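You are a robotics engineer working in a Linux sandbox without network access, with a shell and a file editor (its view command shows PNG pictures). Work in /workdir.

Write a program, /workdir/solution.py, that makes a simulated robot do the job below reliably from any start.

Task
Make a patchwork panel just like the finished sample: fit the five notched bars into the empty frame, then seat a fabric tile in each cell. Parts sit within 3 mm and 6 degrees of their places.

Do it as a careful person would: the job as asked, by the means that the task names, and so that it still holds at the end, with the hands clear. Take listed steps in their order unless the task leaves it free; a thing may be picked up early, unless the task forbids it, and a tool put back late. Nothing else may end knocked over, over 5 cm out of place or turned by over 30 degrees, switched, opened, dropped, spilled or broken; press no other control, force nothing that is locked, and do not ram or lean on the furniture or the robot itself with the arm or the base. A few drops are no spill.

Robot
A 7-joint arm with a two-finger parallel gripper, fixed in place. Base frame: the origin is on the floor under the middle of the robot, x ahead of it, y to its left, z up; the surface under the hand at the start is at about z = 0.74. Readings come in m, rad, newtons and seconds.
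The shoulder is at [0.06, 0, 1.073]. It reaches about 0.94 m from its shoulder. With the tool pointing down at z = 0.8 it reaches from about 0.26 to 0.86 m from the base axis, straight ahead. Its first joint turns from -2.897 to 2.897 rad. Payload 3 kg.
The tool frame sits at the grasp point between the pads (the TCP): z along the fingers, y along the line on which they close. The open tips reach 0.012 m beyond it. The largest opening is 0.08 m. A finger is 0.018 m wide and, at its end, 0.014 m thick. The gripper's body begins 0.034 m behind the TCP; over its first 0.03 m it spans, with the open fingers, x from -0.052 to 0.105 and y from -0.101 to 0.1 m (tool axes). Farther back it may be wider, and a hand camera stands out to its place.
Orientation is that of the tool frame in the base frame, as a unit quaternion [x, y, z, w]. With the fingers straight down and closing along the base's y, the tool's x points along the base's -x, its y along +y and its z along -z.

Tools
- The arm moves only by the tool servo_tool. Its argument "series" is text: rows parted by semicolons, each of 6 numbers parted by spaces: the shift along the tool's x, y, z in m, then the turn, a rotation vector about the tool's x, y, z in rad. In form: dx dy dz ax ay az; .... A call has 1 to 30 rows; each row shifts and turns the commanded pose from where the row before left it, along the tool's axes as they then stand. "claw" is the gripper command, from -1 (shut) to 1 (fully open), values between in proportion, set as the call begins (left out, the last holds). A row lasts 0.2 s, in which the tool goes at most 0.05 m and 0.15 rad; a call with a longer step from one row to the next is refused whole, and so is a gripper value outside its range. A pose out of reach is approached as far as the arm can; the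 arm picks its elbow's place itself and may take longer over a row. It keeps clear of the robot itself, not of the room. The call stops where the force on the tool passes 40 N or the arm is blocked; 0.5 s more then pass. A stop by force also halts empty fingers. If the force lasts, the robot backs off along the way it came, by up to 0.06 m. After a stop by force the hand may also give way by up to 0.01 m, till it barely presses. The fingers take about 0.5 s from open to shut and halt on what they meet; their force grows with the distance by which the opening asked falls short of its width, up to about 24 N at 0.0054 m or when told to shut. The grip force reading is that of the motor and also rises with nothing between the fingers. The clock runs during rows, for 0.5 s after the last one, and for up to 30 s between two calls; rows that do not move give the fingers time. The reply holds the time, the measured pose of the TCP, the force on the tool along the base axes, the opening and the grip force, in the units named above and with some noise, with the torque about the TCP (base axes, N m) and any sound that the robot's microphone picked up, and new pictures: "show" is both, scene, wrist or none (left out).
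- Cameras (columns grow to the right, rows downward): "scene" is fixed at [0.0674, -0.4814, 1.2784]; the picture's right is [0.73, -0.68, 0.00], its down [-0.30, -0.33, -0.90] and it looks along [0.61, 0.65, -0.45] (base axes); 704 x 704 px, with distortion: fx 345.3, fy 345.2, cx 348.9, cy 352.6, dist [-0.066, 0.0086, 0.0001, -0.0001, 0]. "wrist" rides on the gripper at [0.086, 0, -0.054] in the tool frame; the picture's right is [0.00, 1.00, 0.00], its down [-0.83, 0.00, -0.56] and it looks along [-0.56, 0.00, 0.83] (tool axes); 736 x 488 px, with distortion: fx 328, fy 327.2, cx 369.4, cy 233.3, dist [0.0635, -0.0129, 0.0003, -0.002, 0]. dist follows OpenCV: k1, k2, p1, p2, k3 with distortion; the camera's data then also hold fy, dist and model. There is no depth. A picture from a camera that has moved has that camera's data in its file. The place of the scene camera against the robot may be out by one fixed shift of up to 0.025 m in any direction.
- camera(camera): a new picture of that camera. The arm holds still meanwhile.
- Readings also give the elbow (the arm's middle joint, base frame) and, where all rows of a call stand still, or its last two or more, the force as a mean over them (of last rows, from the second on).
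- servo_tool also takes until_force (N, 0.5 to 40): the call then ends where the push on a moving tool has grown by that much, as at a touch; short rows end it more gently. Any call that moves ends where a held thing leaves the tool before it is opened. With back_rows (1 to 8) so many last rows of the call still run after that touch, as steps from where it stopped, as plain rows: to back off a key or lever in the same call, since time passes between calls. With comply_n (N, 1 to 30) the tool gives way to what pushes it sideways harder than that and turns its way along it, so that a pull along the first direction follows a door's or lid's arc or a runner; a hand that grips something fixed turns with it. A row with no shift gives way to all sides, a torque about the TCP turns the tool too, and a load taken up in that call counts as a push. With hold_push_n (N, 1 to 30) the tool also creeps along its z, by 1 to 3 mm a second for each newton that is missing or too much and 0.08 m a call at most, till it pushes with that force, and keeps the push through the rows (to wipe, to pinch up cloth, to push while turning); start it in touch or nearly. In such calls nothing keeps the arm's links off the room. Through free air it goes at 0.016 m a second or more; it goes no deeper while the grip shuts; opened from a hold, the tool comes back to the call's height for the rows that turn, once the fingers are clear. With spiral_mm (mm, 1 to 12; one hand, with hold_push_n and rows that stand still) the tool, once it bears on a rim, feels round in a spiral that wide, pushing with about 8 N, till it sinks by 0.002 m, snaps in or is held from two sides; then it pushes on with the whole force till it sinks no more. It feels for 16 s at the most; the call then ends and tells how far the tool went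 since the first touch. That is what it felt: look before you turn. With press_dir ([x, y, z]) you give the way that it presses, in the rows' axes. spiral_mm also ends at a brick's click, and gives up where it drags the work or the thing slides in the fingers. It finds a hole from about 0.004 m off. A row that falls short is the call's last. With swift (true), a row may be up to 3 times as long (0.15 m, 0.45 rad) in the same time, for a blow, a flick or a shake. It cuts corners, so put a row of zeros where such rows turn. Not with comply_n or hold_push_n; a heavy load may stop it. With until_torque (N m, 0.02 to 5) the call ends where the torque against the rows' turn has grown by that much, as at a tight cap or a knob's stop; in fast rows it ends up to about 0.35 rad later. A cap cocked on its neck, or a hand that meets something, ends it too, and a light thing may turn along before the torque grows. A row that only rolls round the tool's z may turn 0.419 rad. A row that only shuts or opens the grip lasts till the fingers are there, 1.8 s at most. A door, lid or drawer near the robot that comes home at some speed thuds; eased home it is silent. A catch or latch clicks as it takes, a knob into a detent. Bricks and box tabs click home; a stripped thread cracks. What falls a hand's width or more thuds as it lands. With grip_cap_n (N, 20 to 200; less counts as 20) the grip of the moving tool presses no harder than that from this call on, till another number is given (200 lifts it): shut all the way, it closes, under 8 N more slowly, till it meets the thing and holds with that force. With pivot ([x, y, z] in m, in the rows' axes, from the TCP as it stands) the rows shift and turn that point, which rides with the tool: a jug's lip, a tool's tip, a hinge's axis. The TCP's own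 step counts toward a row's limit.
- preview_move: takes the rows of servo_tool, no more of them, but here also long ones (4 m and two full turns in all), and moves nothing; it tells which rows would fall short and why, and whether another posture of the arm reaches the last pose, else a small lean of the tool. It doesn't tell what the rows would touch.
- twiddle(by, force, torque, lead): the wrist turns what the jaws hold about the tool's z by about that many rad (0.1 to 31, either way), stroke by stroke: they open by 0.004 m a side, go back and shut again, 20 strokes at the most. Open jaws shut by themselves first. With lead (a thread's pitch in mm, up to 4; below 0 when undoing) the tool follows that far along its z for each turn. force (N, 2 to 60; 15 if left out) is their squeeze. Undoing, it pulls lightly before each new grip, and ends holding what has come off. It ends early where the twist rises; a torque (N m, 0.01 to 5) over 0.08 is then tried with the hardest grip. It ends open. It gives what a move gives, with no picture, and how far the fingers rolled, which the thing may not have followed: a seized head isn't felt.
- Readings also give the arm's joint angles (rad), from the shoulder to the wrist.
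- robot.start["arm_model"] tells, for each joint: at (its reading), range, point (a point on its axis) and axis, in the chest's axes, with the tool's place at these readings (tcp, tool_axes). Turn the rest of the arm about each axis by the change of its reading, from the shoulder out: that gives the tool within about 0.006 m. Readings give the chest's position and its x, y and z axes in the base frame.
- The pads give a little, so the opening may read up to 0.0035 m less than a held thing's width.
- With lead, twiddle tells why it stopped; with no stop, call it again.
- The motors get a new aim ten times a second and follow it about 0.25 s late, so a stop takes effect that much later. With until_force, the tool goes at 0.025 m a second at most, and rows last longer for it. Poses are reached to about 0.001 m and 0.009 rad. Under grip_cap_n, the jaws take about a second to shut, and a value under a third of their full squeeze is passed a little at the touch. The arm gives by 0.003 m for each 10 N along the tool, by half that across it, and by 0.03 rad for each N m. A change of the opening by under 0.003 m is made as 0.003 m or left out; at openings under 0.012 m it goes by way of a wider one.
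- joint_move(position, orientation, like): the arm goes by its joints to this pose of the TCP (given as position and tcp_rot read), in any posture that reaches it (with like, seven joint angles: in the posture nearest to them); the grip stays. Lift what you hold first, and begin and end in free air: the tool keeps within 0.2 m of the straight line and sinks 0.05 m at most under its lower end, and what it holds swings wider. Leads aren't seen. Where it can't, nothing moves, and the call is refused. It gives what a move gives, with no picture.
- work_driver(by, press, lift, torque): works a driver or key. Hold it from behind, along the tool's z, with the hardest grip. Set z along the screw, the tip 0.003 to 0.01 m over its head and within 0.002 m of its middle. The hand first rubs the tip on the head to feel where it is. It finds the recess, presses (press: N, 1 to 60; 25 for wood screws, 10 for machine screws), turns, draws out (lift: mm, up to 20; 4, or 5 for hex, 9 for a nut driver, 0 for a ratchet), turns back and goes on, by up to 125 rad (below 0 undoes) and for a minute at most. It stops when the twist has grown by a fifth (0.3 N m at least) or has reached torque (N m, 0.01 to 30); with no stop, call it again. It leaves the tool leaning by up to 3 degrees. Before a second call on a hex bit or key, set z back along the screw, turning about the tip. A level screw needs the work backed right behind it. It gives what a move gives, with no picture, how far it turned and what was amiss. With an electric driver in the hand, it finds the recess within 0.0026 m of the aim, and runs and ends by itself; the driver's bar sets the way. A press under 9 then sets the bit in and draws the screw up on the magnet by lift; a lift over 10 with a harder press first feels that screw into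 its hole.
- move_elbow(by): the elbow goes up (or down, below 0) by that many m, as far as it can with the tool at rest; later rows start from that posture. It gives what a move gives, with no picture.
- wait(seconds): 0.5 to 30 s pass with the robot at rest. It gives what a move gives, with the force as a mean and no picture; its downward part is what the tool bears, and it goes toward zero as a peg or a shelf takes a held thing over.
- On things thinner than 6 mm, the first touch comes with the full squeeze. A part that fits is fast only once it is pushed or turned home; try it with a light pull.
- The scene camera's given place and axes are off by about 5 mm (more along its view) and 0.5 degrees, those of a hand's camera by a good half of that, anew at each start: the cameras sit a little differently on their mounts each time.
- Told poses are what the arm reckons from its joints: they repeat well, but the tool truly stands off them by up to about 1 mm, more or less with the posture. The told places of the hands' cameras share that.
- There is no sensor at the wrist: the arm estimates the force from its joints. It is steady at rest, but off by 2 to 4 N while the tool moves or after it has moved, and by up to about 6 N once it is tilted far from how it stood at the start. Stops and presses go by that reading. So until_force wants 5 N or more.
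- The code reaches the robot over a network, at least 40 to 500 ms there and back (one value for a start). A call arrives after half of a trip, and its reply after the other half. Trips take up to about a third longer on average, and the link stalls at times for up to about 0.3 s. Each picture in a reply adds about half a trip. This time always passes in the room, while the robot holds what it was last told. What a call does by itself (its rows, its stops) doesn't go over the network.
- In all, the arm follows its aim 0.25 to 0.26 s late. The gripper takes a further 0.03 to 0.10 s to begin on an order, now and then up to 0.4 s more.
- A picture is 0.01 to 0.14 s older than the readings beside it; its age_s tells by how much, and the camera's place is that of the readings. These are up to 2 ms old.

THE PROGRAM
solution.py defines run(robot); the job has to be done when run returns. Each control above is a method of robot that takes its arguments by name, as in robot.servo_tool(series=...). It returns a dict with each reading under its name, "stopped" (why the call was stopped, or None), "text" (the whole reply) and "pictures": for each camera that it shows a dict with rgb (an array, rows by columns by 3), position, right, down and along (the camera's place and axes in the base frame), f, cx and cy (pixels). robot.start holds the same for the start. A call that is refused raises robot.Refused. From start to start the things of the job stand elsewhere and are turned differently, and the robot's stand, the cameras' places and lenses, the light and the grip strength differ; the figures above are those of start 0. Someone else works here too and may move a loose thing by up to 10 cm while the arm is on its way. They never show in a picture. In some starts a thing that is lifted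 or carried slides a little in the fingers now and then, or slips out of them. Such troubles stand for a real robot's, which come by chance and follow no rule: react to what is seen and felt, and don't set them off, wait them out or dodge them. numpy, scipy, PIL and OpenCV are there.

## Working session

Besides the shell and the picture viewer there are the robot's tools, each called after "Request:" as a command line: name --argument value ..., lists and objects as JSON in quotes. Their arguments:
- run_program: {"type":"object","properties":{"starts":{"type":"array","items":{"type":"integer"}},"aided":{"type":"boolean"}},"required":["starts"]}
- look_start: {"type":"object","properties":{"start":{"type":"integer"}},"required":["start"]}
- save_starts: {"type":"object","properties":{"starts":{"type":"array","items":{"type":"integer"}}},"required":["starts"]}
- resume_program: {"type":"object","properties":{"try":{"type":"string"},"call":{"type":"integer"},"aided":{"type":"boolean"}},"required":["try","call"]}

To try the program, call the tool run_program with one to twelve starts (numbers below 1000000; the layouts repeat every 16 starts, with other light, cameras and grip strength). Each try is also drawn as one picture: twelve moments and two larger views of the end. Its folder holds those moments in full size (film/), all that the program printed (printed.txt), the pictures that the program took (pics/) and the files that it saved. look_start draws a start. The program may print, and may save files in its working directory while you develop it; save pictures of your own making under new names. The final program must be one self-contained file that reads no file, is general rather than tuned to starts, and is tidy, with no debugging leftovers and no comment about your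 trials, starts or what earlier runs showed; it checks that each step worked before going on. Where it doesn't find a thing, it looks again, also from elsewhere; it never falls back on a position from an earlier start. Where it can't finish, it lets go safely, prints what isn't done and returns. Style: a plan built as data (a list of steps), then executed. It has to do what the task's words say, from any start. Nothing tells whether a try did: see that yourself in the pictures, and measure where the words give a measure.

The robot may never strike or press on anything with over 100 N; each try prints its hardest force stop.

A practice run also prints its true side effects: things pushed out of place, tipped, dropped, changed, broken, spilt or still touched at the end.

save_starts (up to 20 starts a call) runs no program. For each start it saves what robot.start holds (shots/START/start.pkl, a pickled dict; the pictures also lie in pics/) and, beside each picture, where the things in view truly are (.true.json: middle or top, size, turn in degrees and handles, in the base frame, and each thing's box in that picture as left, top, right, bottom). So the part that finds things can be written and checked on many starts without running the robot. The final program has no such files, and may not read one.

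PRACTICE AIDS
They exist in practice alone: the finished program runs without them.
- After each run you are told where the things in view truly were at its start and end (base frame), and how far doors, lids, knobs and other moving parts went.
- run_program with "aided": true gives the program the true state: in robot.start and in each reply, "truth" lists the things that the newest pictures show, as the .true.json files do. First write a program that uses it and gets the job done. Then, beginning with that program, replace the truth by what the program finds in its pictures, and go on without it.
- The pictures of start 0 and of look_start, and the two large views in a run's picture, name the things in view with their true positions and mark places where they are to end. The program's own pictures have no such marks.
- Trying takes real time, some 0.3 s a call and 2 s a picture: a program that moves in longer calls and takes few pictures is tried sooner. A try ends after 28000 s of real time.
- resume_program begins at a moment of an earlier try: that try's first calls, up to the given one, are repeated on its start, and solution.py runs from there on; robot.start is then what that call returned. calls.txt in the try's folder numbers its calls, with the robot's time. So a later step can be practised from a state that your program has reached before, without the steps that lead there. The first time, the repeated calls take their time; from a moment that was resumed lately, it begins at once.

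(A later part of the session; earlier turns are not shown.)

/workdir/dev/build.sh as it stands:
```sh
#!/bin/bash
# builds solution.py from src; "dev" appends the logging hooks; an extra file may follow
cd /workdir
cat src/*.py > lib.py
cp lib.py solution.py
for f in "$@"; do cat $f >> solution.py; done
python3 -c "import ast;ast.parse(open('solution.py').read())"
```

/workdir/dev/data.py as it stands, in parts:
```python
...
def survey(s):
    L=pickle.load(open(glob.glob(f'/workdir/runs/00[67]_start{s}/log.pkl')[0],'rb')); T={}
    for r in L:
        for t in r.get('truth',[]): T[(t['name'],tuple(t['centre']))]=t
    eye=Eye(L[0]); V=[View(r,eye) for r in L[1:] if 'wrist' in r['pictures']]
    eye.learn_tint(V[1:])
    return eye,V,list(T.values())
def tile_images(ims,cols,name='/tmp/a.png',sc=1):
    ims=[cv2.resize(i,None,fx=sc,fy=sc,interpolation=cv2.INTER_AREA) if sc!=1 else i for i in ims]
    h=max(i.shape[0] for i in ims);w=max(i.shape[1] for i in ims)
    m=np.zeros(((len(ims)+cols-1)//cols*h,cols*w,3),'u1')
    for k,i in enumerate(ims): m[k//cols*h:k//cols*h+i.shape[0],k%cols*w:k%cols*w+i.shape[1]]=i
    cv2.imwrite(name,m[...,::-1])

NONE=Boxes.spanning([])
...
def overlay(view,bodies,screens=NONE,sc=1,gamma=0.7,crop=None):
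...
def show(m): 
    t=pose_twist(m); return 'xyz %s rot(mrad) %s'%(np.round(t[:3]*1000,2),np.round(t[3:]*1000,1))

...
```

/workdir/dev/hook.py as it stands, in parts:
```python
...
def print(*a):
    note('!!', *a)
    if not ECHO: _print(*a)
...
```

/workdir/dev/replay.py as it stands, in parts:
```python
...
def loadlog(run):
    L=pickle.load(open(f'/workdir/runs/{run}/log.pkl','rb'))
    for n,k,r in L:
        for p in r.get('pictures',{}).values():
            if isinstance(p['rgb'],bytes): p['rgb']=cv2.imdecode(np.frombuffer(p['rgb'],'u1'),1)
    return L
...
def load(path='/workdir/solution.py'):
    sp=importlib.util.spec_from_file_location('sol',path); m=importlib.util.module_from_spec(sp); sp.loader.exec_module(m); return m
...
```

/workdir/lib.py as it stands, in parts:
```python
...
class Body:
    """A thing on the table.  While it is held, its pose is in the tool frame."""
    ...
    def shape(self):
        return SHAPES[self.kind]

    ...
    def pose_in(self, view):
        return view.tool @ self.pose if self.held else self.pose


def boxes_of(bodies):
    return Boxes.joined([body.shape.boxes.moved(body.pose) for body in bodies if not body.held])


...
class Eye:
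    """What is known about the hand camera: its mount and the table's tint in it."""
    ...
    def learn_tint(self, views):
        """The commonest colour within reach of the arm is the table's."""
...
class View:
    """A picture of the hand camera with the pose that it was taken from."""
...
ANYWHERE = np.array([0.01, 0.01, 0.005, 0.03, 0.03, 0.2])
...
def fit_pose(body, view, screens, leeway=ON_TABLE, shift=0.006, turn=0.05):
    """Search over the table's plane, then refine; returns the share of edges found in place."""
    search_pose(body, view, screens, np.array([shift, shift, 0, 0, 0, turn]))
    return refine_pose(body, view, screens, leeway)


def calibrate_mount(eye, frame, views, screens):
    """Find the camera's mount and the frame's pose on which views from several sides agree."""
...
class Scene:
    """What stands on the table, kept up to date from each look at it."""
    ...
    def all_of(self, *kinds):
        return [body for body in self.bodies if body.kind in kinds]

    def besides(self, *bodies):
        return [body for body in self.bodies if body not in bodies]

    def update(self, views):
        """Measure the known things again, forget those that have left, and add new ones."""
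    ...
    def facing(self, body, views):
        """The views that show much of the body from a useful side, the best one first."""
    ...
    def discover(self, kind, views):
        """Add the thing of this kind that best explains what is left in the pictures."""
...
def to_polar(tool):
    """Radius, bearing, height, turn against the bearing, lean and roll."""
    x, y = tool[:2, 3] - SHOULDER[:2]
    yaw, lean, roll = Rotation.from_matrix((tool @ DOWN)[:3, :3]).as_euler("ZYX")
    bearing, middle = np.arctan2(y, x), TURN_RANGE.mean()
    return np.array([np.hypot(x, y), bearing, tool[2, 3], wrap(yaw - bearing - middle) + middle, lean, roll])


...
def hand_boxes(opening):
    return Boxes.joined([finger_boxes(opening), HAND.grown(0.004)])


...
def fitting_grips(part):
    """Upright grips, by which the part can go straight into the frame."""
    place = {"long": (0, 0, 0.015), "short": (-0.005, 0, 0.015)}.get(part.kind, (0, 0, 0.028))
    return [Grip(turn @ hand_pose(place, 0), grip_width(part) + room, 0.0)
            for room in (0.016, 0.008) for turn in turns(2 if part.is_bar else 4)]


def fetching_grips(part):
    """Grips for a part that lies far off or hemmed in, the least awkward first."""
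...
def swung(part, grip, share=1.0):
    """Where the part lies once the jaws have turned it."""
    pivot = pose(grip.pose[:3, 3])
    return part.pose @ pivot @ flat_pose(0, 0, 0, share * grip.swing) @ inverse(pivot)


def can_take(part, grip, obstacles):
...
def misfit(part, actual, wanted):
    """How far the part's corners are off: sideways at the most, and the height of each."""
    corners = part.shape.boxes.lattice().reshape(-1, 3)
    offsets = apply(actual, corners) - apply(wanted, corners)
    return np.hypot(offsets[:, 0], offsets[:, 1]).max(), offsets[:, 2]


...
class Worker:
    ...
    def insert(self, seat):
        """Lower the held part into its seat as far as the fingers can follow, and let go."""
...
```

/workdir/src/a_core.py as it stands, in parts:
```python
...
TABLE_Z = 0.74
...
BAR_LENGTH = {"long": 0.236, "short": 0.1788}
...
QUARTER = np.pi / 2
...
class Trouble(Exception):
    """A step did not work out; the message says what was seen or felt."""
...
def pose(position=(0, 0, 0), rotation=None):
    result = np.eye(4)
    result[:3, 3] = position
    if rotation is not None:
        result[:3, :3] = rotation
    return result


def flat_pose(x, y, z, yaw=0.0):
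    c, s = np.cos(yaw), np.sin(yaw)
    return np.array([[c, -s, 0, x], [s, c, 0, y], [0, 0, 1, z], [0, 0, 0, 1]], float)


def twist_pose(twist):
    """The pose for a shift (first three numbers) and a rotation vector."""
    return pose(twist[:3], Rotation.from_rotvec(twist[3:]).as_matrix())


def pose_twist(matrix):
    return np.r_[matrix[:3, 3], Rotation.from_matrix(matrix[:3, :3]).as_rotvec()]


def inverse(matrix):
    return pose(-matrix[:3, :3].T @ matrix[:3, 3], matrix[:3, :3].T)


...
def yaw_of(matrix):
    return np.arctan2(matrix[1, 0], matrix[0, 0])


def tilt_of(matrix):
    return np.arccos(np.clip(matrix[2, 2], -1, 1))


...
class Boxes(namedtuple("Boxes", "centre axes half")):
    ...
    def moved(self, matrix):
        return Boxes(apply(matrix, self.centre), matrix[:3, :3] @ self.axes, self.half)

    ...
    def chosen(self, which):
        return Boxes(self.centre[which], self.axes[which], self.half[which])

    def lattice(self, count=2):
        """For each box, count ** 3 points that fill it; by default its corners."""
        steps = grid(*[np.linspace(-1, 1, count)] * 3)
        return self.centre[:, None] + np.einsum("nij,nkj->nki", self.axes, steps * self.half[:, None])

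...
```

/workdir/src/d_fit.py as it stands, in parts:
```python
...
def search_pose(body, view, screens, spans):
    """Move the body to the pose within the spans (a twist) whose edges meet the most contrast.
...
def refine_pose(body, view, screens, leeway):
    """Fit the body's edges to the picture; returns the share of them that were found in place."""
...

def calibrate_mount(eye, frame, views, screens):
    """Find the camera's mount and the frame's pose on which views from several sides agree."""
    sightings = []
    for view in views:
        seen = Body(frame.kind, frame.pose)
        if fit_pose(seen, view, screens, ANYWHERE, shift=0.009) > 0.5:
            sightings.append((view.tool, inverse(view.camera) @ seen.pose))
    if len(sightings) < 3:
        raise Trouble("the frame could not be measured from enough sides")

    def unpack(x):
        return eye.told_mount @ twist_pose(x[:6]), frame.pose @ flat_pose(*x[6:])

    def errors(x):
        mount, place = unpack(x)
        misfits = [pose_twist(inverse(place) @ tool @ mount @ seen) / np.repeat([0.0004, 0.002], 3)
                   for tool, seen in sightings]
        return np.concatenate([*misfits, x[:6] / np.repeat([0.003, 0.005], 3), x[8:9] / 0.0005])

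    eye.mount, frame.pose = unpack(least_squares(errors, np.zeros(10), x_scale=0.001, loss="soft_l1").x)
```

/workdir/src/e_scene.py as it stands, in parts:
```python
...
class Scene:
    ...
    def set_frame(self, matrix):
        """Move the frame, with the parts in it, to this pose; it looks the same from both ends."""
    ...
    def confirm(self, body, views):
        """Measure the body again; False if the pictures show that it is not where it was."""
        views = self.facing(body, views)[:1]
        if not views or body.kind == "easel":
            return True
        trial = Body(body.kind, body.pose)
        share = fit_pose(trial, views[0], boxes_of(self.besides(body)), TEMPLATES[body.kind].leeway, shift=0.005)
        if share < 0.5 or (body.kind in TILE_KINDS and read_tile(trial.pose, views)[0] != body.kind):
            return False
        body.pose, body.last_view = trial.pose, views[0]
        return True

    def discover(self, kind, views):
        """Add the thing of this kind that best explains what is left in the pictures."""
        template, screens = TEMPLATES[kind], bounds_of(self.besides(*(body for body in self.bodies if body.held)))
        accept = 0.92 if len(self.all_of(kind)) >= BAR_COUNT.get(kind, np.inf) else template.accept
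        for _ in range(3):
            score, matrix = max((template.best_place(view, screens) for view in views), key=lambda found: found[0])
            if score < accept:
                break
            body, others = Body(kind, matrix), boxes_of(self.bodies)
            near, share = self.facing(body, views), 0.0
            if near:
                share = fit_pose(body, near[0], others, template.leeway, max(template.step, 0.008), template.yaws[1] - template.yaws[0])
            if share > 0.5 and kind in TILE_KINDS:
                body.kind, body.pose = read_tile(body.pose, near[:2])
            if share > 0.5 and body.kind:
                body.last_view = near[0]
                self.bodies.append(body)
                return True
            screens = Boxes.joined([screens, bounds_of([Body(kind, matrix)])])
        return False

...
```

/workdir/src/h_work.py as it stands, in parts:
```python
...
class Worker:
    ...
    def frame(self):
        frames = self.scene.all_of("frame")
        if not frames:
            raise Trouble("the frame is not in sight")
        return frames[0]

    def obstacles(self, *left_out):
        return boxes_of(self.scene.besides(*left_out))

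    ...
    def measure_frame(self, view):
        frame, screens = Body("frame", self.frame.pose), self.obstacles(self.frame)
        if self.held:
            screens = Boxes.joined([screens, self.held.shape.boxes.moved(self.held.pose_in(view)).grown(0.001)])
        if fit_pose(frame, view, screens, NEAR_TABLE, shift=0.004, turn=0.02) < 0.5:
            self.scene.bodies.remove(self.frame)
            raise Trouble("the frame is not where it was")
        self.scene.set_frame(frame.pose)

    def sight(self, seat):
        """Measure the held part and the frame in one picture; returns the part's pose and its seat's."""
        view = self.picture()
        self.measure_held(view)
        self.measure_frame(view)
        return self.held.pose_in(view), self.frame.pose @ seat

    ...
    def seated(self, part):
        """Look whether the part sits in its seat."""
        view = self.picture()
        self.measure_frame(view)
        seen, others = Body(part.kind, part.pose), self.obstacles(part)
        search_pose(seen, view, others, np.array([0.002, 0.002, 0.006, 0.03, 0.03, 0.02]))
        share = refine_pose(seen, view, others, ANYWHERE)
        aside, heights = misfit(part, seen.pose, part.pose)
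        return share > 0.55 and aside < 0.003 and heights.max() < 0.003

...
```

```bash
cd /workdir && cut -c1-420 runs/012_start0/trace.txt | head -12; echo; cut -c1-220 runs/012_start29/trace.txt | tail -n +4 | head -70
```

```text
   0 explore
   0  survey
  26  update gone new easel(0.853 0.056 0.739 1) frame(0.670 0.051 0.739 -84) rack(0.682 0.382 0.740 -92) short(0.603 0.385 0.755 -92) short(0.643 0.384 0.755 -92) short(0.683 0.383 0.755 -92) long(0.722 0.381 0.755 -92) long(0.765 0.217 0.740 -1) yellow(0.407 0.299 0.740 22) red(0.536 -0.215 0.740 -29) two-colour(0.676 -0.273 0.740 -172) red(0.467 -0.012 0.740 33) red(0.491 0.505 0.740 41) red(0.511 -0.323 0.740 34)
  28 fit long
  28  fetch long(0.765 0.217 0.740 -1)
  28   pick long(0.765 0.217 0.740 -1) grip([15.  0. 14.] o24 s0 l0)
  31 !! long bar 1: there is no room for the fingers
  31 recover
  31  take_stock
  31 fit long
  31  fetch long(0.766 0.216 0.739 -1)
  31 !! long bar 1: the part cannot be reached

  29 fit long
  29  pick long(0.701 0.322 0.755 -85) grip([ 0.  0. 15.] o24 s0 l0)
  32   update gone short(0.663 0.316 0.755 -85) new
  41   measure_held -> 0.80 w7.4 [-3.6 0.0 -4.3 | -0 0 1]
  41  insert
  43 !! long bar 1: the frame is not where it was
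  43 recover
  43  park
  47   STOP stopped in row 3: the force on the tool changed by as much as was asked; the commanded pose now lies on the ro [-0.7, 1.1, 1.9] 0.0072
  47   let_go 0.02
  50  take_stock
  52   update gone two-colour(0.561 -0.204 0.740 86) two-colour(0.668 -0.171 0.740 59) new frame(0.630 0.028 0.736 -18) two-colour(0.570 -0.204 0.740 81)
  52   survey
  70   update gone rack(0.659 0.308 0.740 -85) long(0.633 0.007 0.740 -17) two-colour(0.617 -0.280 0.740 94) new rack(0.661 0.319 0.740 -85) short(0.663 0.316 0.755 -85) two-colour(0.666 -0.174 0.740 61) two-colour(0.409
  70 fit long
  70  pick long(0.742 0.321 0.754 -85) grip([ 0.  0. 15.] o24 s0 l0)
  73   update gone rack(0.661 0.319 0.740 -85) new
  80   measure_held -> 0.85 w7.2 [-2.9 0.0 -4.4 | -0 1 3]
  80  insert
  82   sight -> 0.92 0.99 [0.9 0.7 40.6 | -1 -1 -1] hand [-0.5 -0.0 -1.7 | 0 -4 -1] F[-0.6, 0.0, 0.0]
  84   sight -> 0.97 0.93 [0.9 -0.4 17.8 | -1 -6 0] hand [-0.2 -0.1 -1.4 | 0 -8 -0] F[0.0, -0.5, 2.3]
  86   sight -> 0.97 0.96 [0.3 0.0 17.7 | -2 -6 1] hand [-0.2 -0.1 -1.4 | 0 -7 -0] F[0.7, -1.3, 3.6]
  87   STOP stopped in row 3: the force on the tool changed by as much as was asked; the commanded pose now lies on the ro [-1.3, -0.2, 2.4] 0.0072
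  88   sight -> 0.97 0.95 [0.3 -0.1 17.7 | -2 -4 1] hand [-0.2 -0.1 -1.5 | -0 -7 -0] F[-0.7, 0.1, 1.6]
  90   sight -> 0.97 0.97 [0.3 -0.1 18.7 | -2 -5 1] hand [-0.2 -0.1 -1.4 | -0 -7 -0] F[0.0, 0.0, 0.7]
  92   sight -> 0.97 0.95 [-0.6 0.4 17.9 | 2 2 1] hand [-0.2 -0.1 -1.4 | -0 -8 -0] F[0.2, -0.3, 0.6]
  94   sight -> 0.97 0.95 [-0.0 0.3 17.7 | 3 2 1] hand [-0.2 -0.1 -1.5 | -0 -7 -0] F[-1.0, 0.2, 3.4]
  95   STOP stopped in row 4: the force on the tool changed by as much as was asked; the commanded pose now lies on the ro [-1.1, -0.4, 2.9] 0.0072
  96   sight -> 0.96 0.95 [-0.1 0.2 17.7 | 3 1 2] hand [-0.2 -0.1 -1.5 | -0 -7 -0] F[-0.2, -0.7, 1.3]
  98   sight -> 0.97 0.97 [-0.1 0.2 18.7 | 3 2 2] hand [-0.2 -0.1 -1.5 | -0 -7 -0] F[0.3, -0.9, 0.7]
  99   STOP stopped in row 3: the force on the tool changed by as much as was asked; the commanded pose now lies on the ro [0.3, -1.0, 1.3] 0.0072
 100   sight -> 0.97 0.95 [-0.0 0.2 17.8 | 3 1 1] hand [-0.2 -0.1 -1.4 | -0 -7 -0] F[0.2, -1.0, 1.5]
 102   sight -> 0.97 0.95 [-0.0 0.2 18.7 | 2 1 1] hand [-0.2 -0.1 -1.5 | -0 -7 -0] F[0.4, -1.1, 0.8]
 103   STOP stopped in row 4: the force on the tool changed by as much as was asked; the commanded pose now lies on the ro [-0.1, -0.9, 2.1] 0.0072
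 104   sight -> 0.95 0.97 [-0.0 0.2 17.7 | 3 1 1] hand [-0.2 -0.1 -1.5 | -0 -7 -0] F[0.1, -0.9, 1.6]
 105 !! long bar 1: the part does not go in
 105 recover
 106  park
 110   let_go 0.02
 113  take_stock
 115   update gone two-colour(0.409 -0.171 0.740 -145) new
 115   survey
 133   update gone new rack(0.661 0.319 0.740 -85) two-colour(0.409 -0.171 0.740 -145)
 133 fit long
 133  pick long(0.514 -0.097 0.739 -18) grip([ 0.  0. 15.] o24 s0 l0)
 136   update gone two-colour(0.561 -0.204 0.740 85) new
 136 !! long bar 1: there is no room for the fingers
 136 recover
 136  take_stock
 138   update gone two-colour(0.409 -0.171 0.740 -145) new two-colour(0.567 -0.205 0.740 87)
 138   survey
 158 fit long
 158  fetch long(0.505 -0.095 0.736 -18)
 158 !! long bar 1: the part cannot be reached
 158 recover
 158  take_stock
 160   update gone short(0.622 0.315 0.752 -85) new
 160   survey
 177   update gone new short(0.623 0.312 0.755 -85)
 177 fit long
 177  fetch long(0.506 -0.095 0.736 -18)
 177 !! long bar 1: the part cannot be reached
 177 !! Traceback (most recent call last):
  File "solution.py", line 1421, in run
    try: _run(logged)
         ~~~~^^^^^^^^
  File "solution.py", line 1340, in run
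    persist(worker, step.name, worker.fit, step.kind, step.seat)
    ~~~~~~~^^^^^^^^^^^^^^^^^^^^^^^^^^^^^^^^^^^^^^^^^^^^^^^^^^^^^
  File "solution.py", line 1331, in persist
```

```bash
cd /workdir && cat > /tmp/v.py <<'E'
import sys,time; sys.path.insert(0,'dev')
from data import *
for run in sys.argv[1:]:
    L=loadlog(run); eye=Eye(L[0][2])
    V={i:View(r,eye) for i,(n,k,r) in enumerate(L) if i and 'wrist' in r.get('pictures',{})}
    vs=list(V.values())[:8]; eye.learn_tint(vs)
    sc=Scene(); sc.discover('frame',vs); fr=sc.bodies[0]; print(run,show(fr.pose))
    views=sc.facing(fr,vs)+list(V.values())[8:12]; ims=[]
    for v in views:
        b=Body('frame',fr.pose); sh=fit_pose(b,v,NONE,ANYWHERE,shift=0.009); print('  %.2f'%sh,show(inverse(fr.pose)@b.pose),np.round(np.degrees(to_polar(v.tool)[3:5])))
        ims.append(overlay(v,[b]))
    calibrate_mount(eye,fr,views,NONE); print(show(inverse(eye.told_mount)@eye.mount),show(fr.pose))
    for v in views:
        b=Body('frame',fr.pose); sh=fit_pose(b,v,NONE,ANYWHERE,shift=0.009); print('  %.2f'%sh,show(inverse(fr.pose)@b.pose))
tile_images(ims[-6:],3,sc=.7)
E
python3 /tmp/v.py 012_start0 012_start18 012_start29
```

```text
012_start0 xyz [666.37  51.55 739.83] rot(mrad) [   -1.6     2.8 -1471.4]
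  0.97 xyz [1.22 6.33 0.78] rot(mrad) [ 0.9 -7.1  0.2] [180.  30.]
  1.00 xyz [ 0.01 -0.08  0.15] rot(mrad) [-2.3  1.8  0.8] [ 0. 26.]
  0.98 xyz [ 2.24  6.8  -0.53] rot(mrad) [ 4.9 -4.1 -0. ] [180.  30.]
  1.00 xyz [-1.11 -1.23 -1.92] rot(mrad) [-4.8  0.1  3.2] [  0. -22.]
  1.00 xyz [ 2.96 -0.35 -0.34] rot(mrad) [-2.7 -2.   1.1] [ 0. 26.]
  1.00 xyz [1.3  6.8  0.48] rot(mrad) [ 3.9 -6.3  1.3] [175.  15.]
  1.00 xyz [3.8  2.57 0.39] rot(mrad) [ 0.1 -6.1  0.2] [83. 15.]
  0.99 xyz [-0.27  0.34  0.56] rot(mrad) [-1.6  1.5  0.9] [-5. 15.]
  1.00 xyz [-2.9   4.67  0.4 ] rot(mrad) [5.6 1.5 1.5] [-93.  15.]
xyz [-0.09  1.88  2.29] rot(mrad) [-3.9 -2.1 -2.4] xyz [669.85  51.26 738.77] rot(mrad) [   -1.6     2.8 -1468.8]
  0.99 xyz [ 0.33 -0.35 -0.04] rot(mrad) [-2.3 -5.4 -0.1]
  1.00 xyz [ 0.14 -0.08 -0.08] rot(mrad) [ 1.2 -0.6  0.5]
  0.98 xyz [-0.02 -0.11 -0.78] rot(mrad) [ 2.  -1.1 -0.5]
  1.00 xyz [-0.23 -0.4  -0.08] rot(mrad) [-1.1 -2.7  0.5]
  1.00 xyz [ 0.7   0.22 -0.13] rot(mrad) [ 1.9 -2.2  0.3]
  1.00 xyz [-0.2   0.17  0.12] rot(mrad) [ 0.3 -3.2  0.3]
  1.00 xyz [-0.04  0.01  0.08] rot(mrad) [ 3.3 -2.5 -1. ]
  0.99 xyz [-0.04  0.11  0.25] rot(mrad) [ 2.  -1.6 -0.1]
  1.00 xyz [-0.33  0.37  0.05] rot(mrad) [ 2.5 -1.9  0.5]
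012_start18 xyz [705.52 171.15 740.14] rot(mrad) [   -0.2     0.5 -1566.4]
  1.00 xyz [0.01 0.01 0.02] rot(mrad) [-1.7  0.2  0.1] [180.  30.]
  1.00 xyz [4.95 6.31 1.03] rot(mrad) [ 2.6 -4.  -3. ] [  0. -22.]
  1.00 xyz [3.22 7.36 0.84] rot(mrad) [ 3.7 -4.  -0. ] [ 0. 26.]
  1.00 xyz [ 1.94  1.38 -1.45] rot(mrad) [-2.  -2.1  0.5] [180.  30.]
  1.00 xyz [ 1.68  0.51 -0.13] rot(mrad) [-4.9  1.2 -0.3] [196.  30.]
  1.00 xyz [-1.53  4.82  0.64] rot(mrad) [ 4.5  5.3 -1.3] [103.  15.]
  1.00 xyz [2.12 7.9  0.55] rot(mrad) [ 7.3 -1.3 -1.3] [15. 15.]
  1.00 xyz [4.79 2.37 0.51] rot(mrad) [-2.6 -3.7 -1.5] [-103.   15.]
xyz [ 1.51 -2.46  0.29] rot(mrad) [3.3 2.3 4.8] xyz [709.84 169.31 739.47] rot(mrad) [   -0.2     0.5 -1571. ]
  1.00 xyz [-0.54 -0.23  0.03] rot(mrad) [ 1.9 -1.6  0.1]
  1.00 xyz [ 0.02 -0.33 -0.31] rot(mrad) [-0.8  0.5  0.6]
  1.00 xyz [-0.04  0.14  0.49] rot(mrad) [ 0.3 -1.1  0.1]
  1.00 xyz [ 0.18  0.17 -0.89] rot(mrad) [ 1.6 -2.2  0.4]
  1.00 xyz [ 0.08 -0.15  0.1 ] rot(mrad) [-0.7  0.6 -0.2]
  1.00 xyz [0.12 0.15 0.06] rot(mrad) [ 2.9  0.7 -0.4]
  1.00 xyz [-0.07  0.07 -0.04] rot(mrad) [ 2.7  0.2 -0.4]
  1.00 xyz [ 0.08  0.11 -0.06] rot(mrad) [ 0.7 -0.6 -0.7]
012_start29 xyz [617.25  25.83 739.61] rot(mrad) [  -0.7    1.1 -311.4]
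  1.00 xyz [ 6.97  3.87 -8.81] rot(mrad) [1.5 5.1 2.4] [ 0. 26.]
  0.50 xyz [ 8.06 11.4   1.08] rot(mrad) [30.6 23.8  7.5] [180.  30.]
  0.60 xyz [ 3.97  6.   -4.39] rot(mrad) [-13.5  19.6   3.9] [180.  30.]
  0.81 xyz [ 6.01  4.67 -5.77] rot(mrad) [-12.4  14.1  -4.4] [ 0. 26.]
  0.99 xyz [ 5.7   4.56 -8.31] rot(mrad) [4.1 5.  3.6] [-0. 26.]
  0.34 xyz [7.97 3.39 0.27] rot(mrad) [-32.4   2.1   3.7] [177.  15.]
  0.49 xyz [ 4.2  -0.19  0.2 ] rot(mrad) [-15.2   0.3   0.9] [85. 14.]
  0.53 xyz [ 1.26 -0.44 -0.07] rot(mrad) [-15.4  -0.7  -1.7] [-3. 15.]
  0.36 xyz [ 0.84 -4.57  0.7 ] rot(mrad) [-6.7 13.7 -5.1] [-90.  15.]
xyz [ 1.1  -1.16 -5.5 ] rot(mrad) [-2.8  0.2 -0.8] xyz [623.18  28.91 739.36] rot(mrad) [  -0.7    1.1 -308.9]
  1.00 xyz [ 1.03  0.01 -2.96] rot(mrad) [2.8 2.2 0.7]
  0.90 xyz [ 6.43  2.11 -3.2 ] rot(mrad) [-3.5  1.2  0.9]
  0.94 xyz [ 6.93  0.93 -2.14] rot(mrad) [ 0.8  0.3 -0. ]
  0.98 xyz [ 3.04 -0.4  -4.06] rot(mrad) [ 0.4  1.2 -1.1]
  0.99 xyz [ 0.28  1.42 -2.87] rot(mrad) [3.5 1.7 1.5]
  0.81 xyz [ 6.84  2.3  -2.63] rot(mrad) [-2.9 -5.1  3.8]
  0.60 xyz [ 6.06 -2.44 -1.96] rot(mrad) [ 3.5 -4.3 -4.1]
  0.65 xyz [ 1.91 -0.64 -2.49] rot(mrad) [4.5 6.2 3.4]
  0.56 xyz [ 5.09  4.42 -1.04] rot(mrad) [15.3  7.2 -3.2]
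```

View /tmp/a.png

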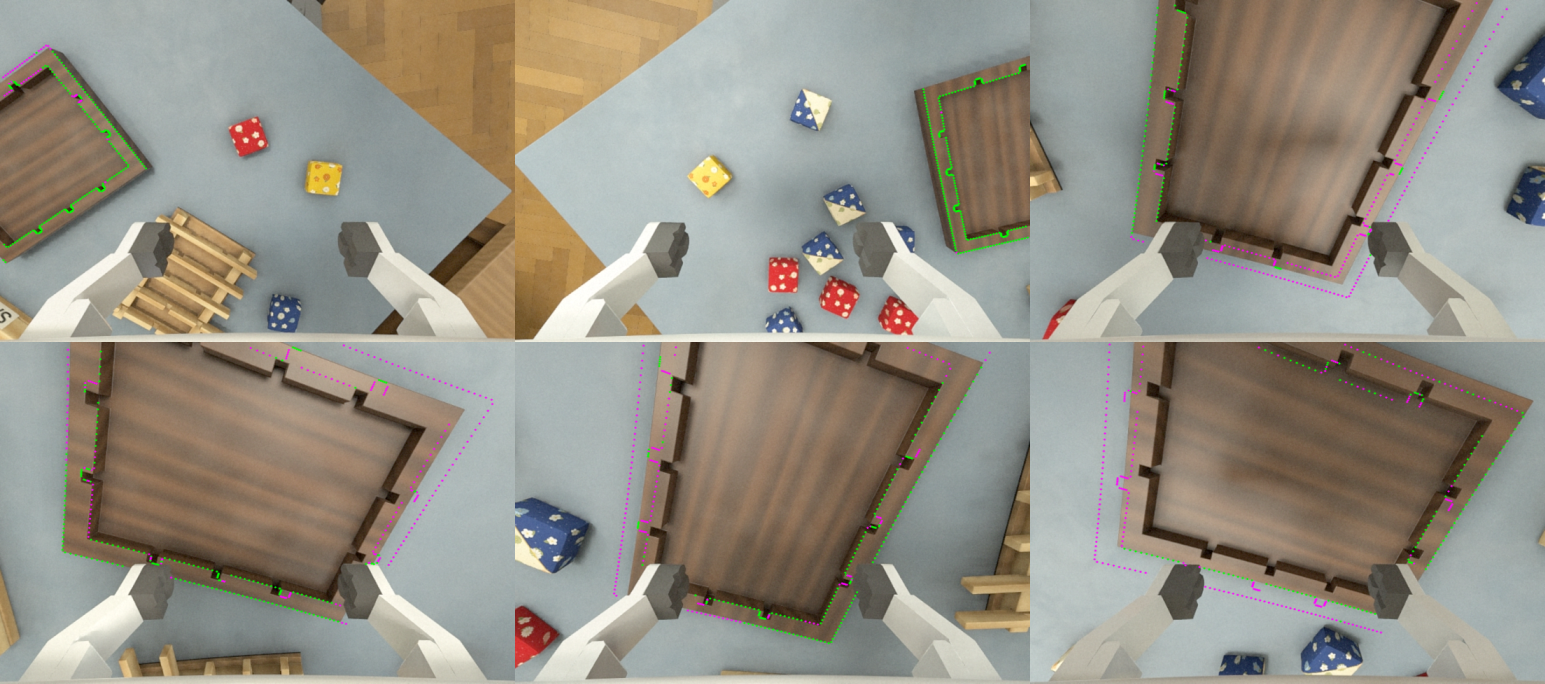

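```bash
cd /workdir && mkdir -p bak && cp -r src bak/src_$(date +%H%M) && python3 - <<'E'
p='src/d_fit.py'; s=open(p).read()
i=s.index("def calibrate_mount")
s=s[:i]+'''def calibrate_mount(eye, frame, views, screens):
    """Find the camera's mount and the frame's pose on which views from several sides agree."""
    def unpack(x):
        return eye.told_mount @ twist_pose(x[:6]), flat_pose(x[6], x[7], TABLE_Z, x[8])

    def errors(x):
        mount, place = unpack(x)
        misfits = [pose_twist(inverse(place) @ tool @ mount @ seen) / np.repeat([0.0004, 0.002], 3)
                   for tool, seen in sightings]
        return np.concatenate([*misfits, x[:6] / np.repeat([0.004, 0.006], 3)])

    for shift, turn in ((0.02, 0.04), (0.01, 0.03), (0.003, 0.01)):
        sightings = []
        for view in views:
            seen = Body(frame.kind, frame.pose)
            for share in (1, 0.3):
                search_pose(seen, view, screens, share * np.array([shift, shift, 0.7 * shift, 0, 0, turn]))
            if refine_pose(seen, view, screens, ANYWHERE) > 0.75:
                sightings.append((view.tool, inverse(view.camera) @ seen.pose))
        if sightings:
            guess = np.r_[np.zeros(6), frame.xy, yaw_of(frame.pose)]
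            eye.mount, frame.pose = unpack(least_squares(errors, guess, x_scale=0.001, loss="soft_l1").x)
    if len(sightings) < max(4, 0.7 * len(views)):
        raise Trouble("the views of the frame do not agree")


'''
open(p,'w').write(s)
p='src/a_core.py'; s=open(p).read()
s=s.replace('''def tilt_of(matrix):''','''def levelled(matrix, z):
    return flat_pose(*matrix[:2, 3], z, yaw_of(matrix))


def tilt_of(matrix):''')
open(p,'w').write(s)
p='src/e_scene.py'; s=open(p).read()
s=s.replace("body.pose, body.last_view = trial.pose, views[0]","body.pose, body.last_view = levelled(trial.pose, body.pose[2, 3]), views[0]")
s=s.replace("                body.last_view = near[0]\n","                body.pose, body.last_view = levelled(body.pose, TABLE_Z), near[0]\n")
open(p,'w').write(s)
p='src/h_work.py'; s=open(p).read()
s=s.replace("""        self.scene.set_frame(frame.pose)

    def sight""","""        self.scene.set_frame(levelled(frame.pose, TABLE_Z))
        return frame.pose

    def sight""")
s=s.replace("""        self.measure_frame(view)
        return self.held.pose_in(view), self.frame.pose @ seat""","""        return self.held.pose_in(view), self.measure_frame(view) @ seat""")
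s=s.replace("""        self.measure_frame(view)
        seen, others = Body(part.kind, part.pose), self.obstacles(part)""","""        wanted = self.measure_frame(view) @ part.seat
        seen, others = Body(part.kind, wanted), self.obstacles(part)""")
s=s.replace("misfit(part, seen.pose, part.pose)","misfit(part, seen.pose, wanted)")
open(p,'w').write(s)
E
dev/build.sh dev/hook.py; python3 /tmp/v.py 012_start0 012_start18 012_start29 | grep -v '\]$' ; python3 /tmp/v.py 012_start0 012_start18 012_start29 | grep -v '\.\]$'
```

```text
012_start0 xyz [666.37  51.55 740.  ] rot(mrad) [    0.      0.  -1471.4]
xyz [0.02 2.15 1.13] rot(mrad) [-4.2 -2.4 -2.1] xyz [669.83  51.27 740.  ] rot(mrad) [    0.      0.  -1469.1]
  0.99 xyz [ 0.35 -0.66 -0.08] rot(mrad) [-5.4 -4.2 -0.1]
  1.00 xyz [ 0.23  0.17 -0.09] rot(mrad) [-1.3 -0.1  0.4]
  0.98 xyz [-0.1  -0.31 -0.74] rot(mrad) [-0.9  0.1 -0.4]
  1.00 xyz [-0.32 -1.08 -0.4 ] rot(mrad) [-3.4 -1.9  0.3]
  1.00 xyz [ 0.7   0.34 -0.06] rot(mrad) [-0.5 -1.3  0.3]
  1.00 xyz [-0.14  0.25  0.09] rot(mrad) [-2.8 -2.   0.2]
  1.00 xyz [ 0.04 -0.02  0.04] rot(mrad) [ 0.7 -1.3 -1. ]
  0.99 xyz [-0.08  0.06  0.22] rot(mrad) [-0.6 -0.9 -0.2]
  1.00 xyz [-0.38  0.44  0.01] rot(mrad) [-0.6 -1.3  0.5]
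012_start18 xyz [705.52 171.15 740.  ] rot(mrad) [    0.      0.  -1566.4]
xyz [ 1.46 -2.35 -0.21] rot(mrad) [3.2 2.5 4.9] xyz [709.8  169.29 740.  ] rot(mrad) [   -0.     -0.  -1571.1]
  1.00 xyz [-0.51 -0.27 -0.01] rot(mrad) [ 1.5 -1.4  0.1]
  1.00 xyz [-0.01 -0.64 -0.45] rot(mrad) [-1.2  0.9  0.9]
  1.00 xyz [-0.06  0.24  0.5 ] rot(mrad) [-0.3 -0.7  0.1]
  1.00 xyz [ 0.21  0.12 -0.82] rot(mrad) [ 1.4 -2.   0.6]
  1.00 xyz [ 0.1  -0.18  0.07] rot(mrad) [-1.1  0.6 -0.2]
  1.00 xyz [0.14 0.22 0.03] rot(mrad) [ 2.2  0.8 -0.3]
  1.00 xyz [-0.05  0.08 -0.07] rot(mrad) [ 2.1  0.6 -0.4]
  1.00 xyz [ 0.03  0.15 -0.09] rot(mrad) [ 0.3 -0.4 -0.7]
012_start29 xyz [617.25  25.83 740.  ] rot(mrad) [   0.     0.  -311.4]
xyz [ 1.56  2.26 -8.9 ] rot(mrad) [-2.4 -1.1  1.9] xyz [627.41  28.47 740.  ] rot(mrad) [   0.     0.  -311.2]
  1.00 xyz [-0.35 -0.17  0.12] rot(mrad) [1.  2.9 0.3]
  0.90 xyz [-0.83 -0.23 -0.45] rot(mrad) [-3.4  2.9  0.1]
  1.00 xyz [-0.03  0.04  1.  ] rot(mrad) [1.  3.  0.6]
  0.98 xyz [ 0.01  0.19 -0.66] rot(mrad) [-1.5  1.3 -1.4]
  0.99 xyz [-0.2  -0.38 -0.1 ] rot(mrad) [2.1 2.8 0.7]
  1.00 xyz [0.52 0.   0.23] rot(mrad) [ 1.2  1.7 -0.3]
  0.99 xyz [ 0.03 -0.   -0.06] rot(mrad) [ 0.4  1.8 -0.4]
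  0.99 xyz [ 0.37  0.13 -0.02] rot(mrad) [1.3 3.1 0.3]
  1.00 xyz [0.2  0.41 0.04] rot(mrad) [ 0.3  2.9 -0.2]
```

```bash
cd /workdir && cat > dev/layouts.py <<'E'
# true layouts as Bodies (easel and rack from the truth where listed, else from the pictures)
import sys,time,os; sys.path.insert(0,'dev')
from data import *
def layouts():
    if os.path.exists('dev/layouts.pkl'): return {s:[Body(*b) for b in B] for s,B in pickle.load(open('dev/layouts.pkl','rb')).items()}
    out={}
    for s in range(16,32):
        eye,V,T=survey(s); B=[]
        for t in T:
            n=t['name']; c=t['centre']; a=np.radians(t['yaw'])
            k='long' if 'long' in n else 'short' if 'short' in n else 'red' if 'tile' in n else 'frame' if 'empty' in n else 'rack' if 'rest' in n else 'easel'
            P=flat_pose(*c[:2],.755 if k in BAR_LENGTH and c[2]>.76 else .74,a)
            if k=='easel': P=P@flat_pose(0,0,0,QUARTER)@flat_pose(-.092,0,0)
            if not any(np.hypot(*(b.xy-P[:2,3]))<.01 and b.kind==k for b in B): B.append(Body(k,P))
        out[s%16]=[(b.kind,b.pose) for b in B]
    pickle.dump(out,open('dev/layouts.pkl','wb')); return layouts()
def draw(B,extra=(),sc=420):
    im=np.full((int(1.3*sc),int(1.0*sc),3),255,'u1')
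    f=lambda p:np.int32(np.c_[(p[:,0]-.2)*sc,(.7-p[:,1])*sc]*16)
    cv2.circle(im,tuple(f(np.array([[.06,0]]))[0].tolist()),int(.8*sc*16),(200,200,200),1,cv2.LINE_AA,4)
    for b in B:
        for c in b.shape.boxes.moved(b.pose).lattice(): cv2.polylines(im,[cv2.convexHull(f(c))],True,(200,0,0) if b.is_bar else (0,0,0),1,cv2.LINE_AA,4)
    for bx in extra:
        for c in bx.lattice(): cv2.polylines(im,[cv2.convexHull(f(c))],True,(0,160,0),1,cv2.LINE_AA,4)
    return im
if __name__=='__main__':
    A=layouts()
    for s,B in A.items(): print(s,len(B),sorted(Counter(b.kind for b in B).items()))
    tile_images([draw(A[s]) for s in (1,4,5,6,7,8,9,11)],4)
E
python3 dev/layouts.py
```

```text
0 16 [('frame', 1), ('long', 2), ('red', 10), ('short', 3)]
1 16 [('frame', 1), ('long', 2), ('red', 10), ('short', 3)]
2 16 [('frame', 1), ('long', 2), ('red', 10), ('short', 3)]
3 16 [('frame', 1), ('long', 2), ('red', 10), ('short', 3)]
4 16 [('frame', 1), ('long', 2), ('red', 10), ('short', 3)]
5 16 [('frame', 1), ('long', 2), ('red', 10), ('short', 3)]
6 16 [('frame', 1), ('long', 2), ('red', 10), ('short', 3)]
7 16 [('frame', 1), ('long', 2), ('red', 10), ('short', 3)]
8 16 [('frame', 1), ('long', 2), ('red', 10), ('short', 3)]
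9 16 [('frame', 1), ('long', 2), ('red', 10), ('short', 3)]
10 16 [('frame', 1), ('long', 2), ('red', 10), ('short', 3)]
11 16 [('frame', 1), ('long', 2), ('red', 10), ('short', 3)]
12 16 [('frame', 1), ('long', 2), ('red', 10), ('short', 3)]
13 16 [('frame', 1), ('long', 2), ('red', 10), ('short', 3)]
14 16 [('frame', 1), ('long', 2), ('red', 10), ('short', 3)]
15 16 [('frame', 1), ('long', 2), ('red', 10), ('short', 3)]
```

View /tmp/a.png

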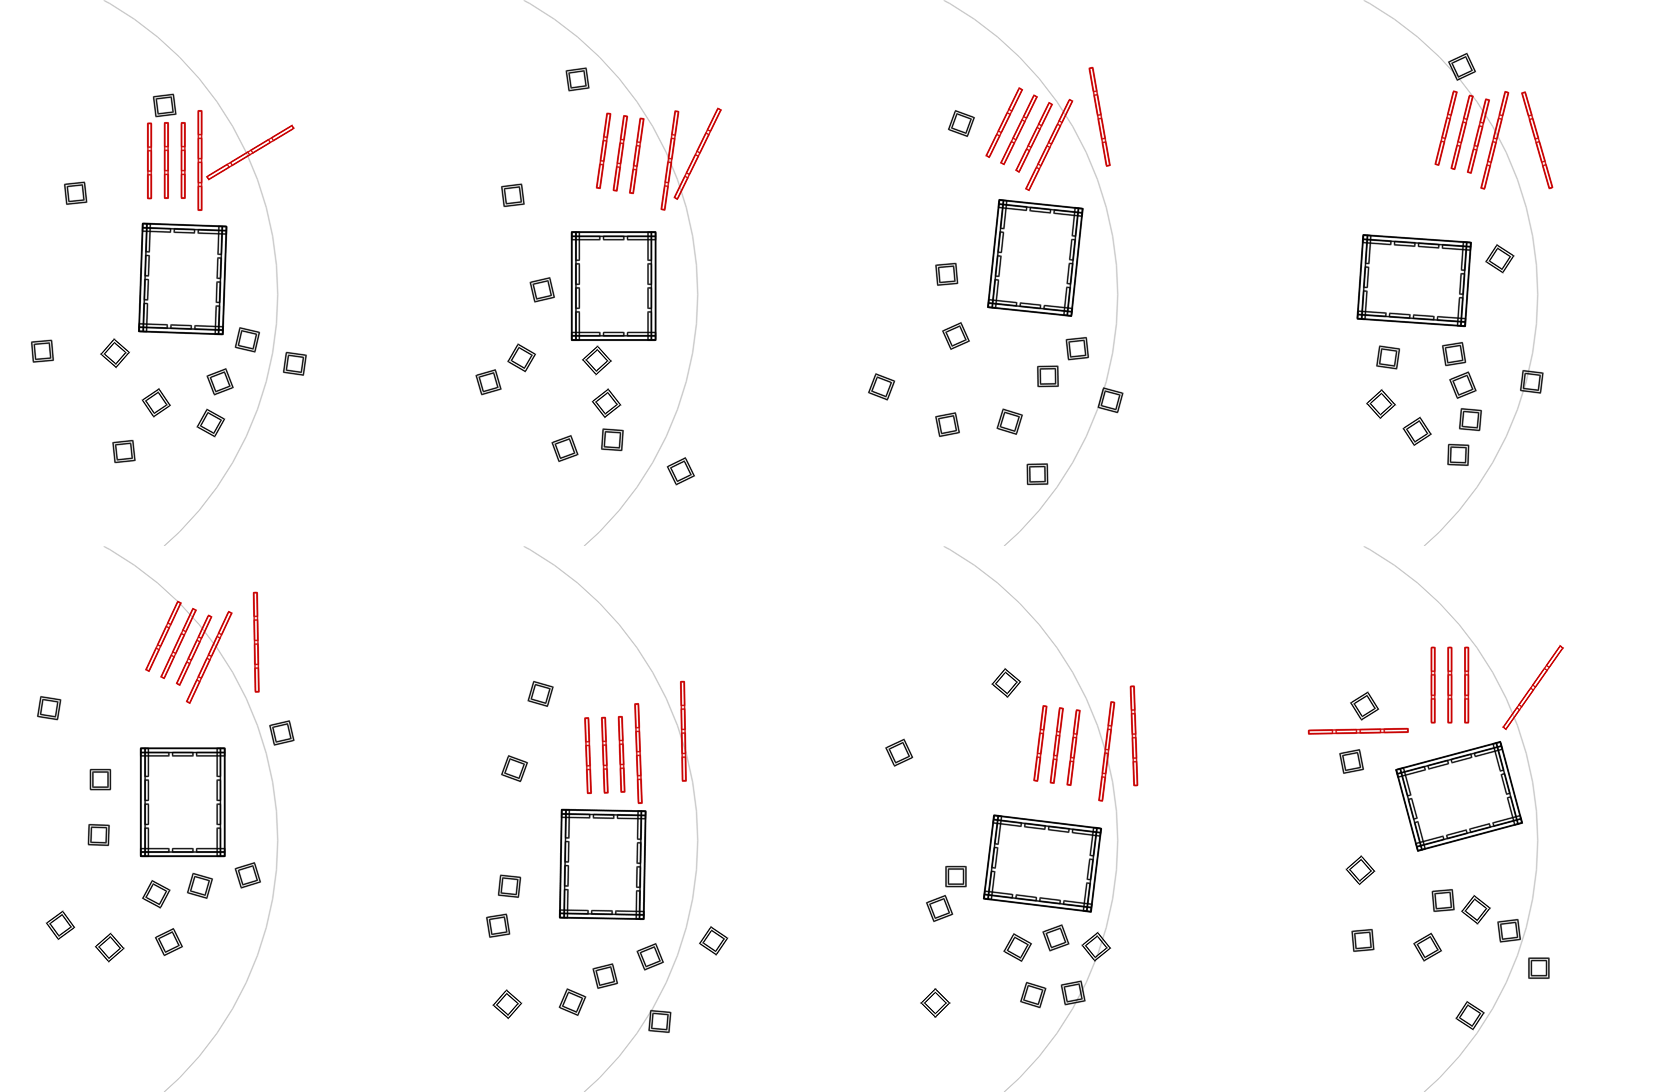

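```bash
cd /workdir && cat dev/t4.py | head -30; cat > /tmp/v.py <<'E'
import sys,time; sys.path.insert(0,'dev')
from data import *
out={}
for s in range(16,32):
    eye,V,T=survey(s); V=V[1:]; sc=Scene()
    sc.discover('easel',V); sc.discover('frame',V); fr=sc.all_of('frame')[0]
    try: calibrate_mount(eye,fr,sc.facing(fr,V),boxes_of(sc.besides(fr)))
    except Trouble as t: print(t)
    sc=Scene(); sc.update(V); print(s,len(V),len(sc.bodies),sorted(Counter(b.kind for b in sc.bodies).items()))
    out[s%16]=[(b.kind,b.pose) for b in sc.bodies]
pickle.dump(out,open('dev/layouts.pkl','wb'))
E
python3 /tmp/v.py
```

```text
import sys,time; sys.path.insert(0,'dev')
from data import *
import lib
lib.DEBUG=len(sys.argv)<=3
for s in map(int,sys.argv[1:]):
    eye,V,T=survey(s); sc=Scene(); t=time.time(); sc.discover('frame',V); fr=sc.bodies[0]; calibrate_mount(eye,fr,sc.facing(fr,V),NONE); print(len(sc.facing(fr,V)),show(inverse(eye.told_mount)@eye.mount),end=' | '); sc.update(V)
    from collections import Counter
    out=[];used=set()
    for tr in T:
        k=tr['name'].split()[0]; k={'empty':'frame'}.get(k,k)
        c=[b for b in sc.bodies if b.kind==k]
        if not c: out.append(('MISSING',k)); continue
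        b=min(c,key=lambda b:np.linalg.norm(b.xy-tr['centre'][:2])); d=np.linalg.norm(b.xy-tr['centre'][:2])
        a=np.degrees(wrap(yaw_of(b.pose)-np.radians(tr['yaw']),{'frame':np.pi,'long':np.pi,'short':np.pi}.get(k,QUARTER)))
        if d>0.004 or abs(a)>2.5: out.append((k,tr['centre'],round(d*1000),round(float(a),1)))
    c=Counter(b.kind for b in sc.bodies); want=Counter({'easel':1,'frame':1,'rack':1,'long':2,'short':3,'red':4,'yellow':2,'blue':2,'two-colour':4})
    pat=''
    for e in sc.all_of('easel'):
        P=e.pose@PANEL_ON_EASEL
        for r in range(3):
            for col in range(4):
                k,m=read_tile(P@cell_pose(col,r),sc.facing(e,V)); pat+=str(k)[0] if k!='two-colour' else str(round(yaw_of(inverse(P)@m)/QUARTER)%4)
            pat+='/'
    print(s,'%.1fs'%(time.time()-t),'extra',dict(c-want),'lack',dict(want-c),pat,out,flush=True)
16 7 19 [('blue', 2), ('frame', 1), ('long', 2), ('rack', 1), ('red', 4), ('short', 3), ('two-colour', 4), ('yellow', 2)]
17 7 20 [('blue', 2), ('easel', 1), ('frame', 1), ('long', 2), ('rack', 1), ('red', 4), ('short', 3), ('two-colour', 4), ('yellow', 2)]
the views of the frame do not agree
18 7 19 [('blue', 2), ('frame', 1), ('long', 2), ('rack', 1), ('red', 4), ('short', 3), ('two-colour', 4), ('yellow', 2)]
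the views of the frame do not agree
19 7 19 [('blue', 2), ('frame', 1), ('long', 2), ('rack', 1), ('red', 4), ('short', 3), ('two-colour', 4), ('yellow', 2)]
20 7 19 [('blue', 2), ('frame', 1), ('long', 2), ('rack', 1), ('red', 4), ('short', 3), ('two-colour', 4), ('yellow', 2)]
the views of the frame do not agree
21 7 19 [('blue', 2), ('frame', 1), ('long', 2), ('rack', 1), ('red', 4), ('short', 3), ('two-colour', 4), ('yellow', 2)]
the views of the frame do not agree
22 7 19 [('blue', 2), ('frame', 1), ('long', 2), ('rack', 1), ('red', 4), ('short', 3), ('two-colour', 4), ('yellow', 2)]
23 7 20 [('blue', 2), ('frame', 1), ('long', 2), ('rack', 1), ('red', 4), ('short', 4), ('two-colour', 4), ('yellow', 2)]
24 7 18 [('blue', 2), ('easel', 1), ('frame', 1), ('long', 2), ('rack', 1), ('red', 4), ('short', 3), ('two-colour', 2), ('yellow', 2)]
the views of the frame do not agree
25 7 20 [('blue', 2), ('easel', 1), ('frame', 1), ('long', 2), ('rack', 1), ('red', 4), ('short', 3), ('two-colour', 4), ('yellow', 2)]
26 7 19 [('blue', 2), ('frame', 1), ('long', 2), ('rack', 1), ('red', 4), ('short', 3), ('two-colour', 4), ('yellow', 2)]
the views of the frame do not agree
27 7 19 [('blue', 2), ('frame', 1), ('long', 2), ('rack', 1), ('red', 4), ('short', 3), ('two-colour', 4), ('yellow', 2)]
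the views of the frame do not agree
28 7 19 [('blue', 2), ('frame', 1), ('long', 2), ('rack', 1), ('red', 4), ('short', 3), ('two-colour', 4), ('yellow', 2)]
29 7 19 [('blue', 2), ('frame', 1), ('long', 2), ('rack', 1), ('red', 4), ('short', 3), ('two-colour', 4), ('yellow', 2)]
the views of the frame do not agree
30 7 19 [('blue', 2), ('frame', 1), ('long', 2), ('rack', 1), ('red', 4), ('short', 3), ('two-colour', 4), ('yellow', 2)]
the views of the frame do not agree
31 7 19 [('blue', 2), ('frame', 1), ('long', 2), ('rack', 1), ('red', 4), ('short', 3), ('two-colour', 4), ('yellow', 2)]
```

```bash
cd /workdir && cat > dev/t7.py <<'E'
# which grips the planner picks, on the layouts
import sys,time; sys.path.insert(0,'dev')
from layouts import *
ims=[]
for s,B in layouts().items():
    o=[]; t0=time.time(); ex=[]
    for b in sorted(B,key=lambda b:(not b.is_bar,np.hypot(*(b.xy-(.06,0))))):
        if b.kind in ('frame','easel','rack'): continue
        ob=boxes_of([c for c in B if c is not b and not (c.kind==b.kind and np.hypot(*(c.xy-(.06,0)))<np.hypot(*(b.xy-(.06,0)))) and not (c.is_bar and not b.is_bar)])
        if any(can_take(b,g,ob) for g in fitting_grips(b)): continue
        g=next((g for g in fetching_grips(b) if can_take(b,g,ob)),None)
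        if g and (b.is_bar or np.hypot(*(b.xy-(.06,0)))>.85): ex+=[hand_boxes(g.opening).chosen([0,1,6,10]).moved(b.pose@g.pose),b.shape.boxes.moved(swung(b,g))]
        o.append('%s r%.3f '%(b.kind,np.hypot(*(b.xy-(.06,0))))+('NONE' if g is None else 'x%.0f s%.0f l%.0f t%.0f'%(g.pose[0,3]*1000,np.degrees(g.swing),np.degrees(to_polar(b.pose@g.pose)[4]),np.degrees(to_polar(b.pose@g.pose)[3]))))
    print(s,' | '.join(o),'%.1fs'%(time.time()-t0))
    if s in (1,4,5,6,7,8,9,11): ims.append(draw(B,ex))
tile_images(ims,4)
E
python3 dev/t7.py
```

```text
0 long r0.740 x15 s0 l0 t-18 | blue r0.814 x0 s0 l12 t170 0.0s
1 long r0.809 x-15 s0 l0 t186 | red r0.857 NONE 0.0s
2 long r0.637 x-15 s0 l0 t153 | red r0.820 x0 s0 l12 t197 | red r0.861 NONE 0.0s
3 long r0.803 x45 s0 l0 t-101 | red r0.806 x0 s0 l12 t127 | blue r0.829 x0 s0 l-22 t31 0.0s
4 long r0.801 x-15 s0 l0 t59 | long r0.868 x-45 s0 l-22 t43 | two-colour r0.869 x0 s0 l42 t144 0.0s
5 long r0.868 x106 s-36 l-22 t42 | two-colour r0.822 x0 s0 l12 t183 0.2s
6 long r0.878 NONE | blue r0.813 x0 s0 l12 t188 | blue r0.822 x0 s0 l12 t164 0.2s
7 long r0.803 x-30 s0 l12 t-98 | short r0.871 x66 s-24 l-22 t41 | blue r0.849 x0 s0 l22 t176 0.2s
8 long r0.809 x15 s0 l-12 t73 | two-colour r0.831 x0 s0 l-22 t26 | blue r0.872 NONE 0.0s
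9 long r0.803 x0 s0 l-12 t68 | long r0.875 NONE | blue r0.351 NONE 0.3s
10 long r0.830 x0 s0 l-22 t57 | long r0.863 x-91 s0 l-22 t64 | two-colour r0.851 x0 s0 l22 t168 0.1s
11 long r0.455 x-15 s0 l0 t145 | long r0.797 x0 s12 l12 t106 | two-colour r0.858 x0 s-15 l32 t189 0.1s
12 red r0.830 x0 s0 l12 t182 | yellow r0.847 x0 s0 l22 t158 0.0s
13  0.0s
14 two-colour r0.834 x0 s0 l22 t195 | blue r0.854 x0 s0 l22 t175 0.0s
15 short r0.822 x0 s0 l-12 t38 | short r0.847 x-11 s0 l-22 t40 0.0s
```

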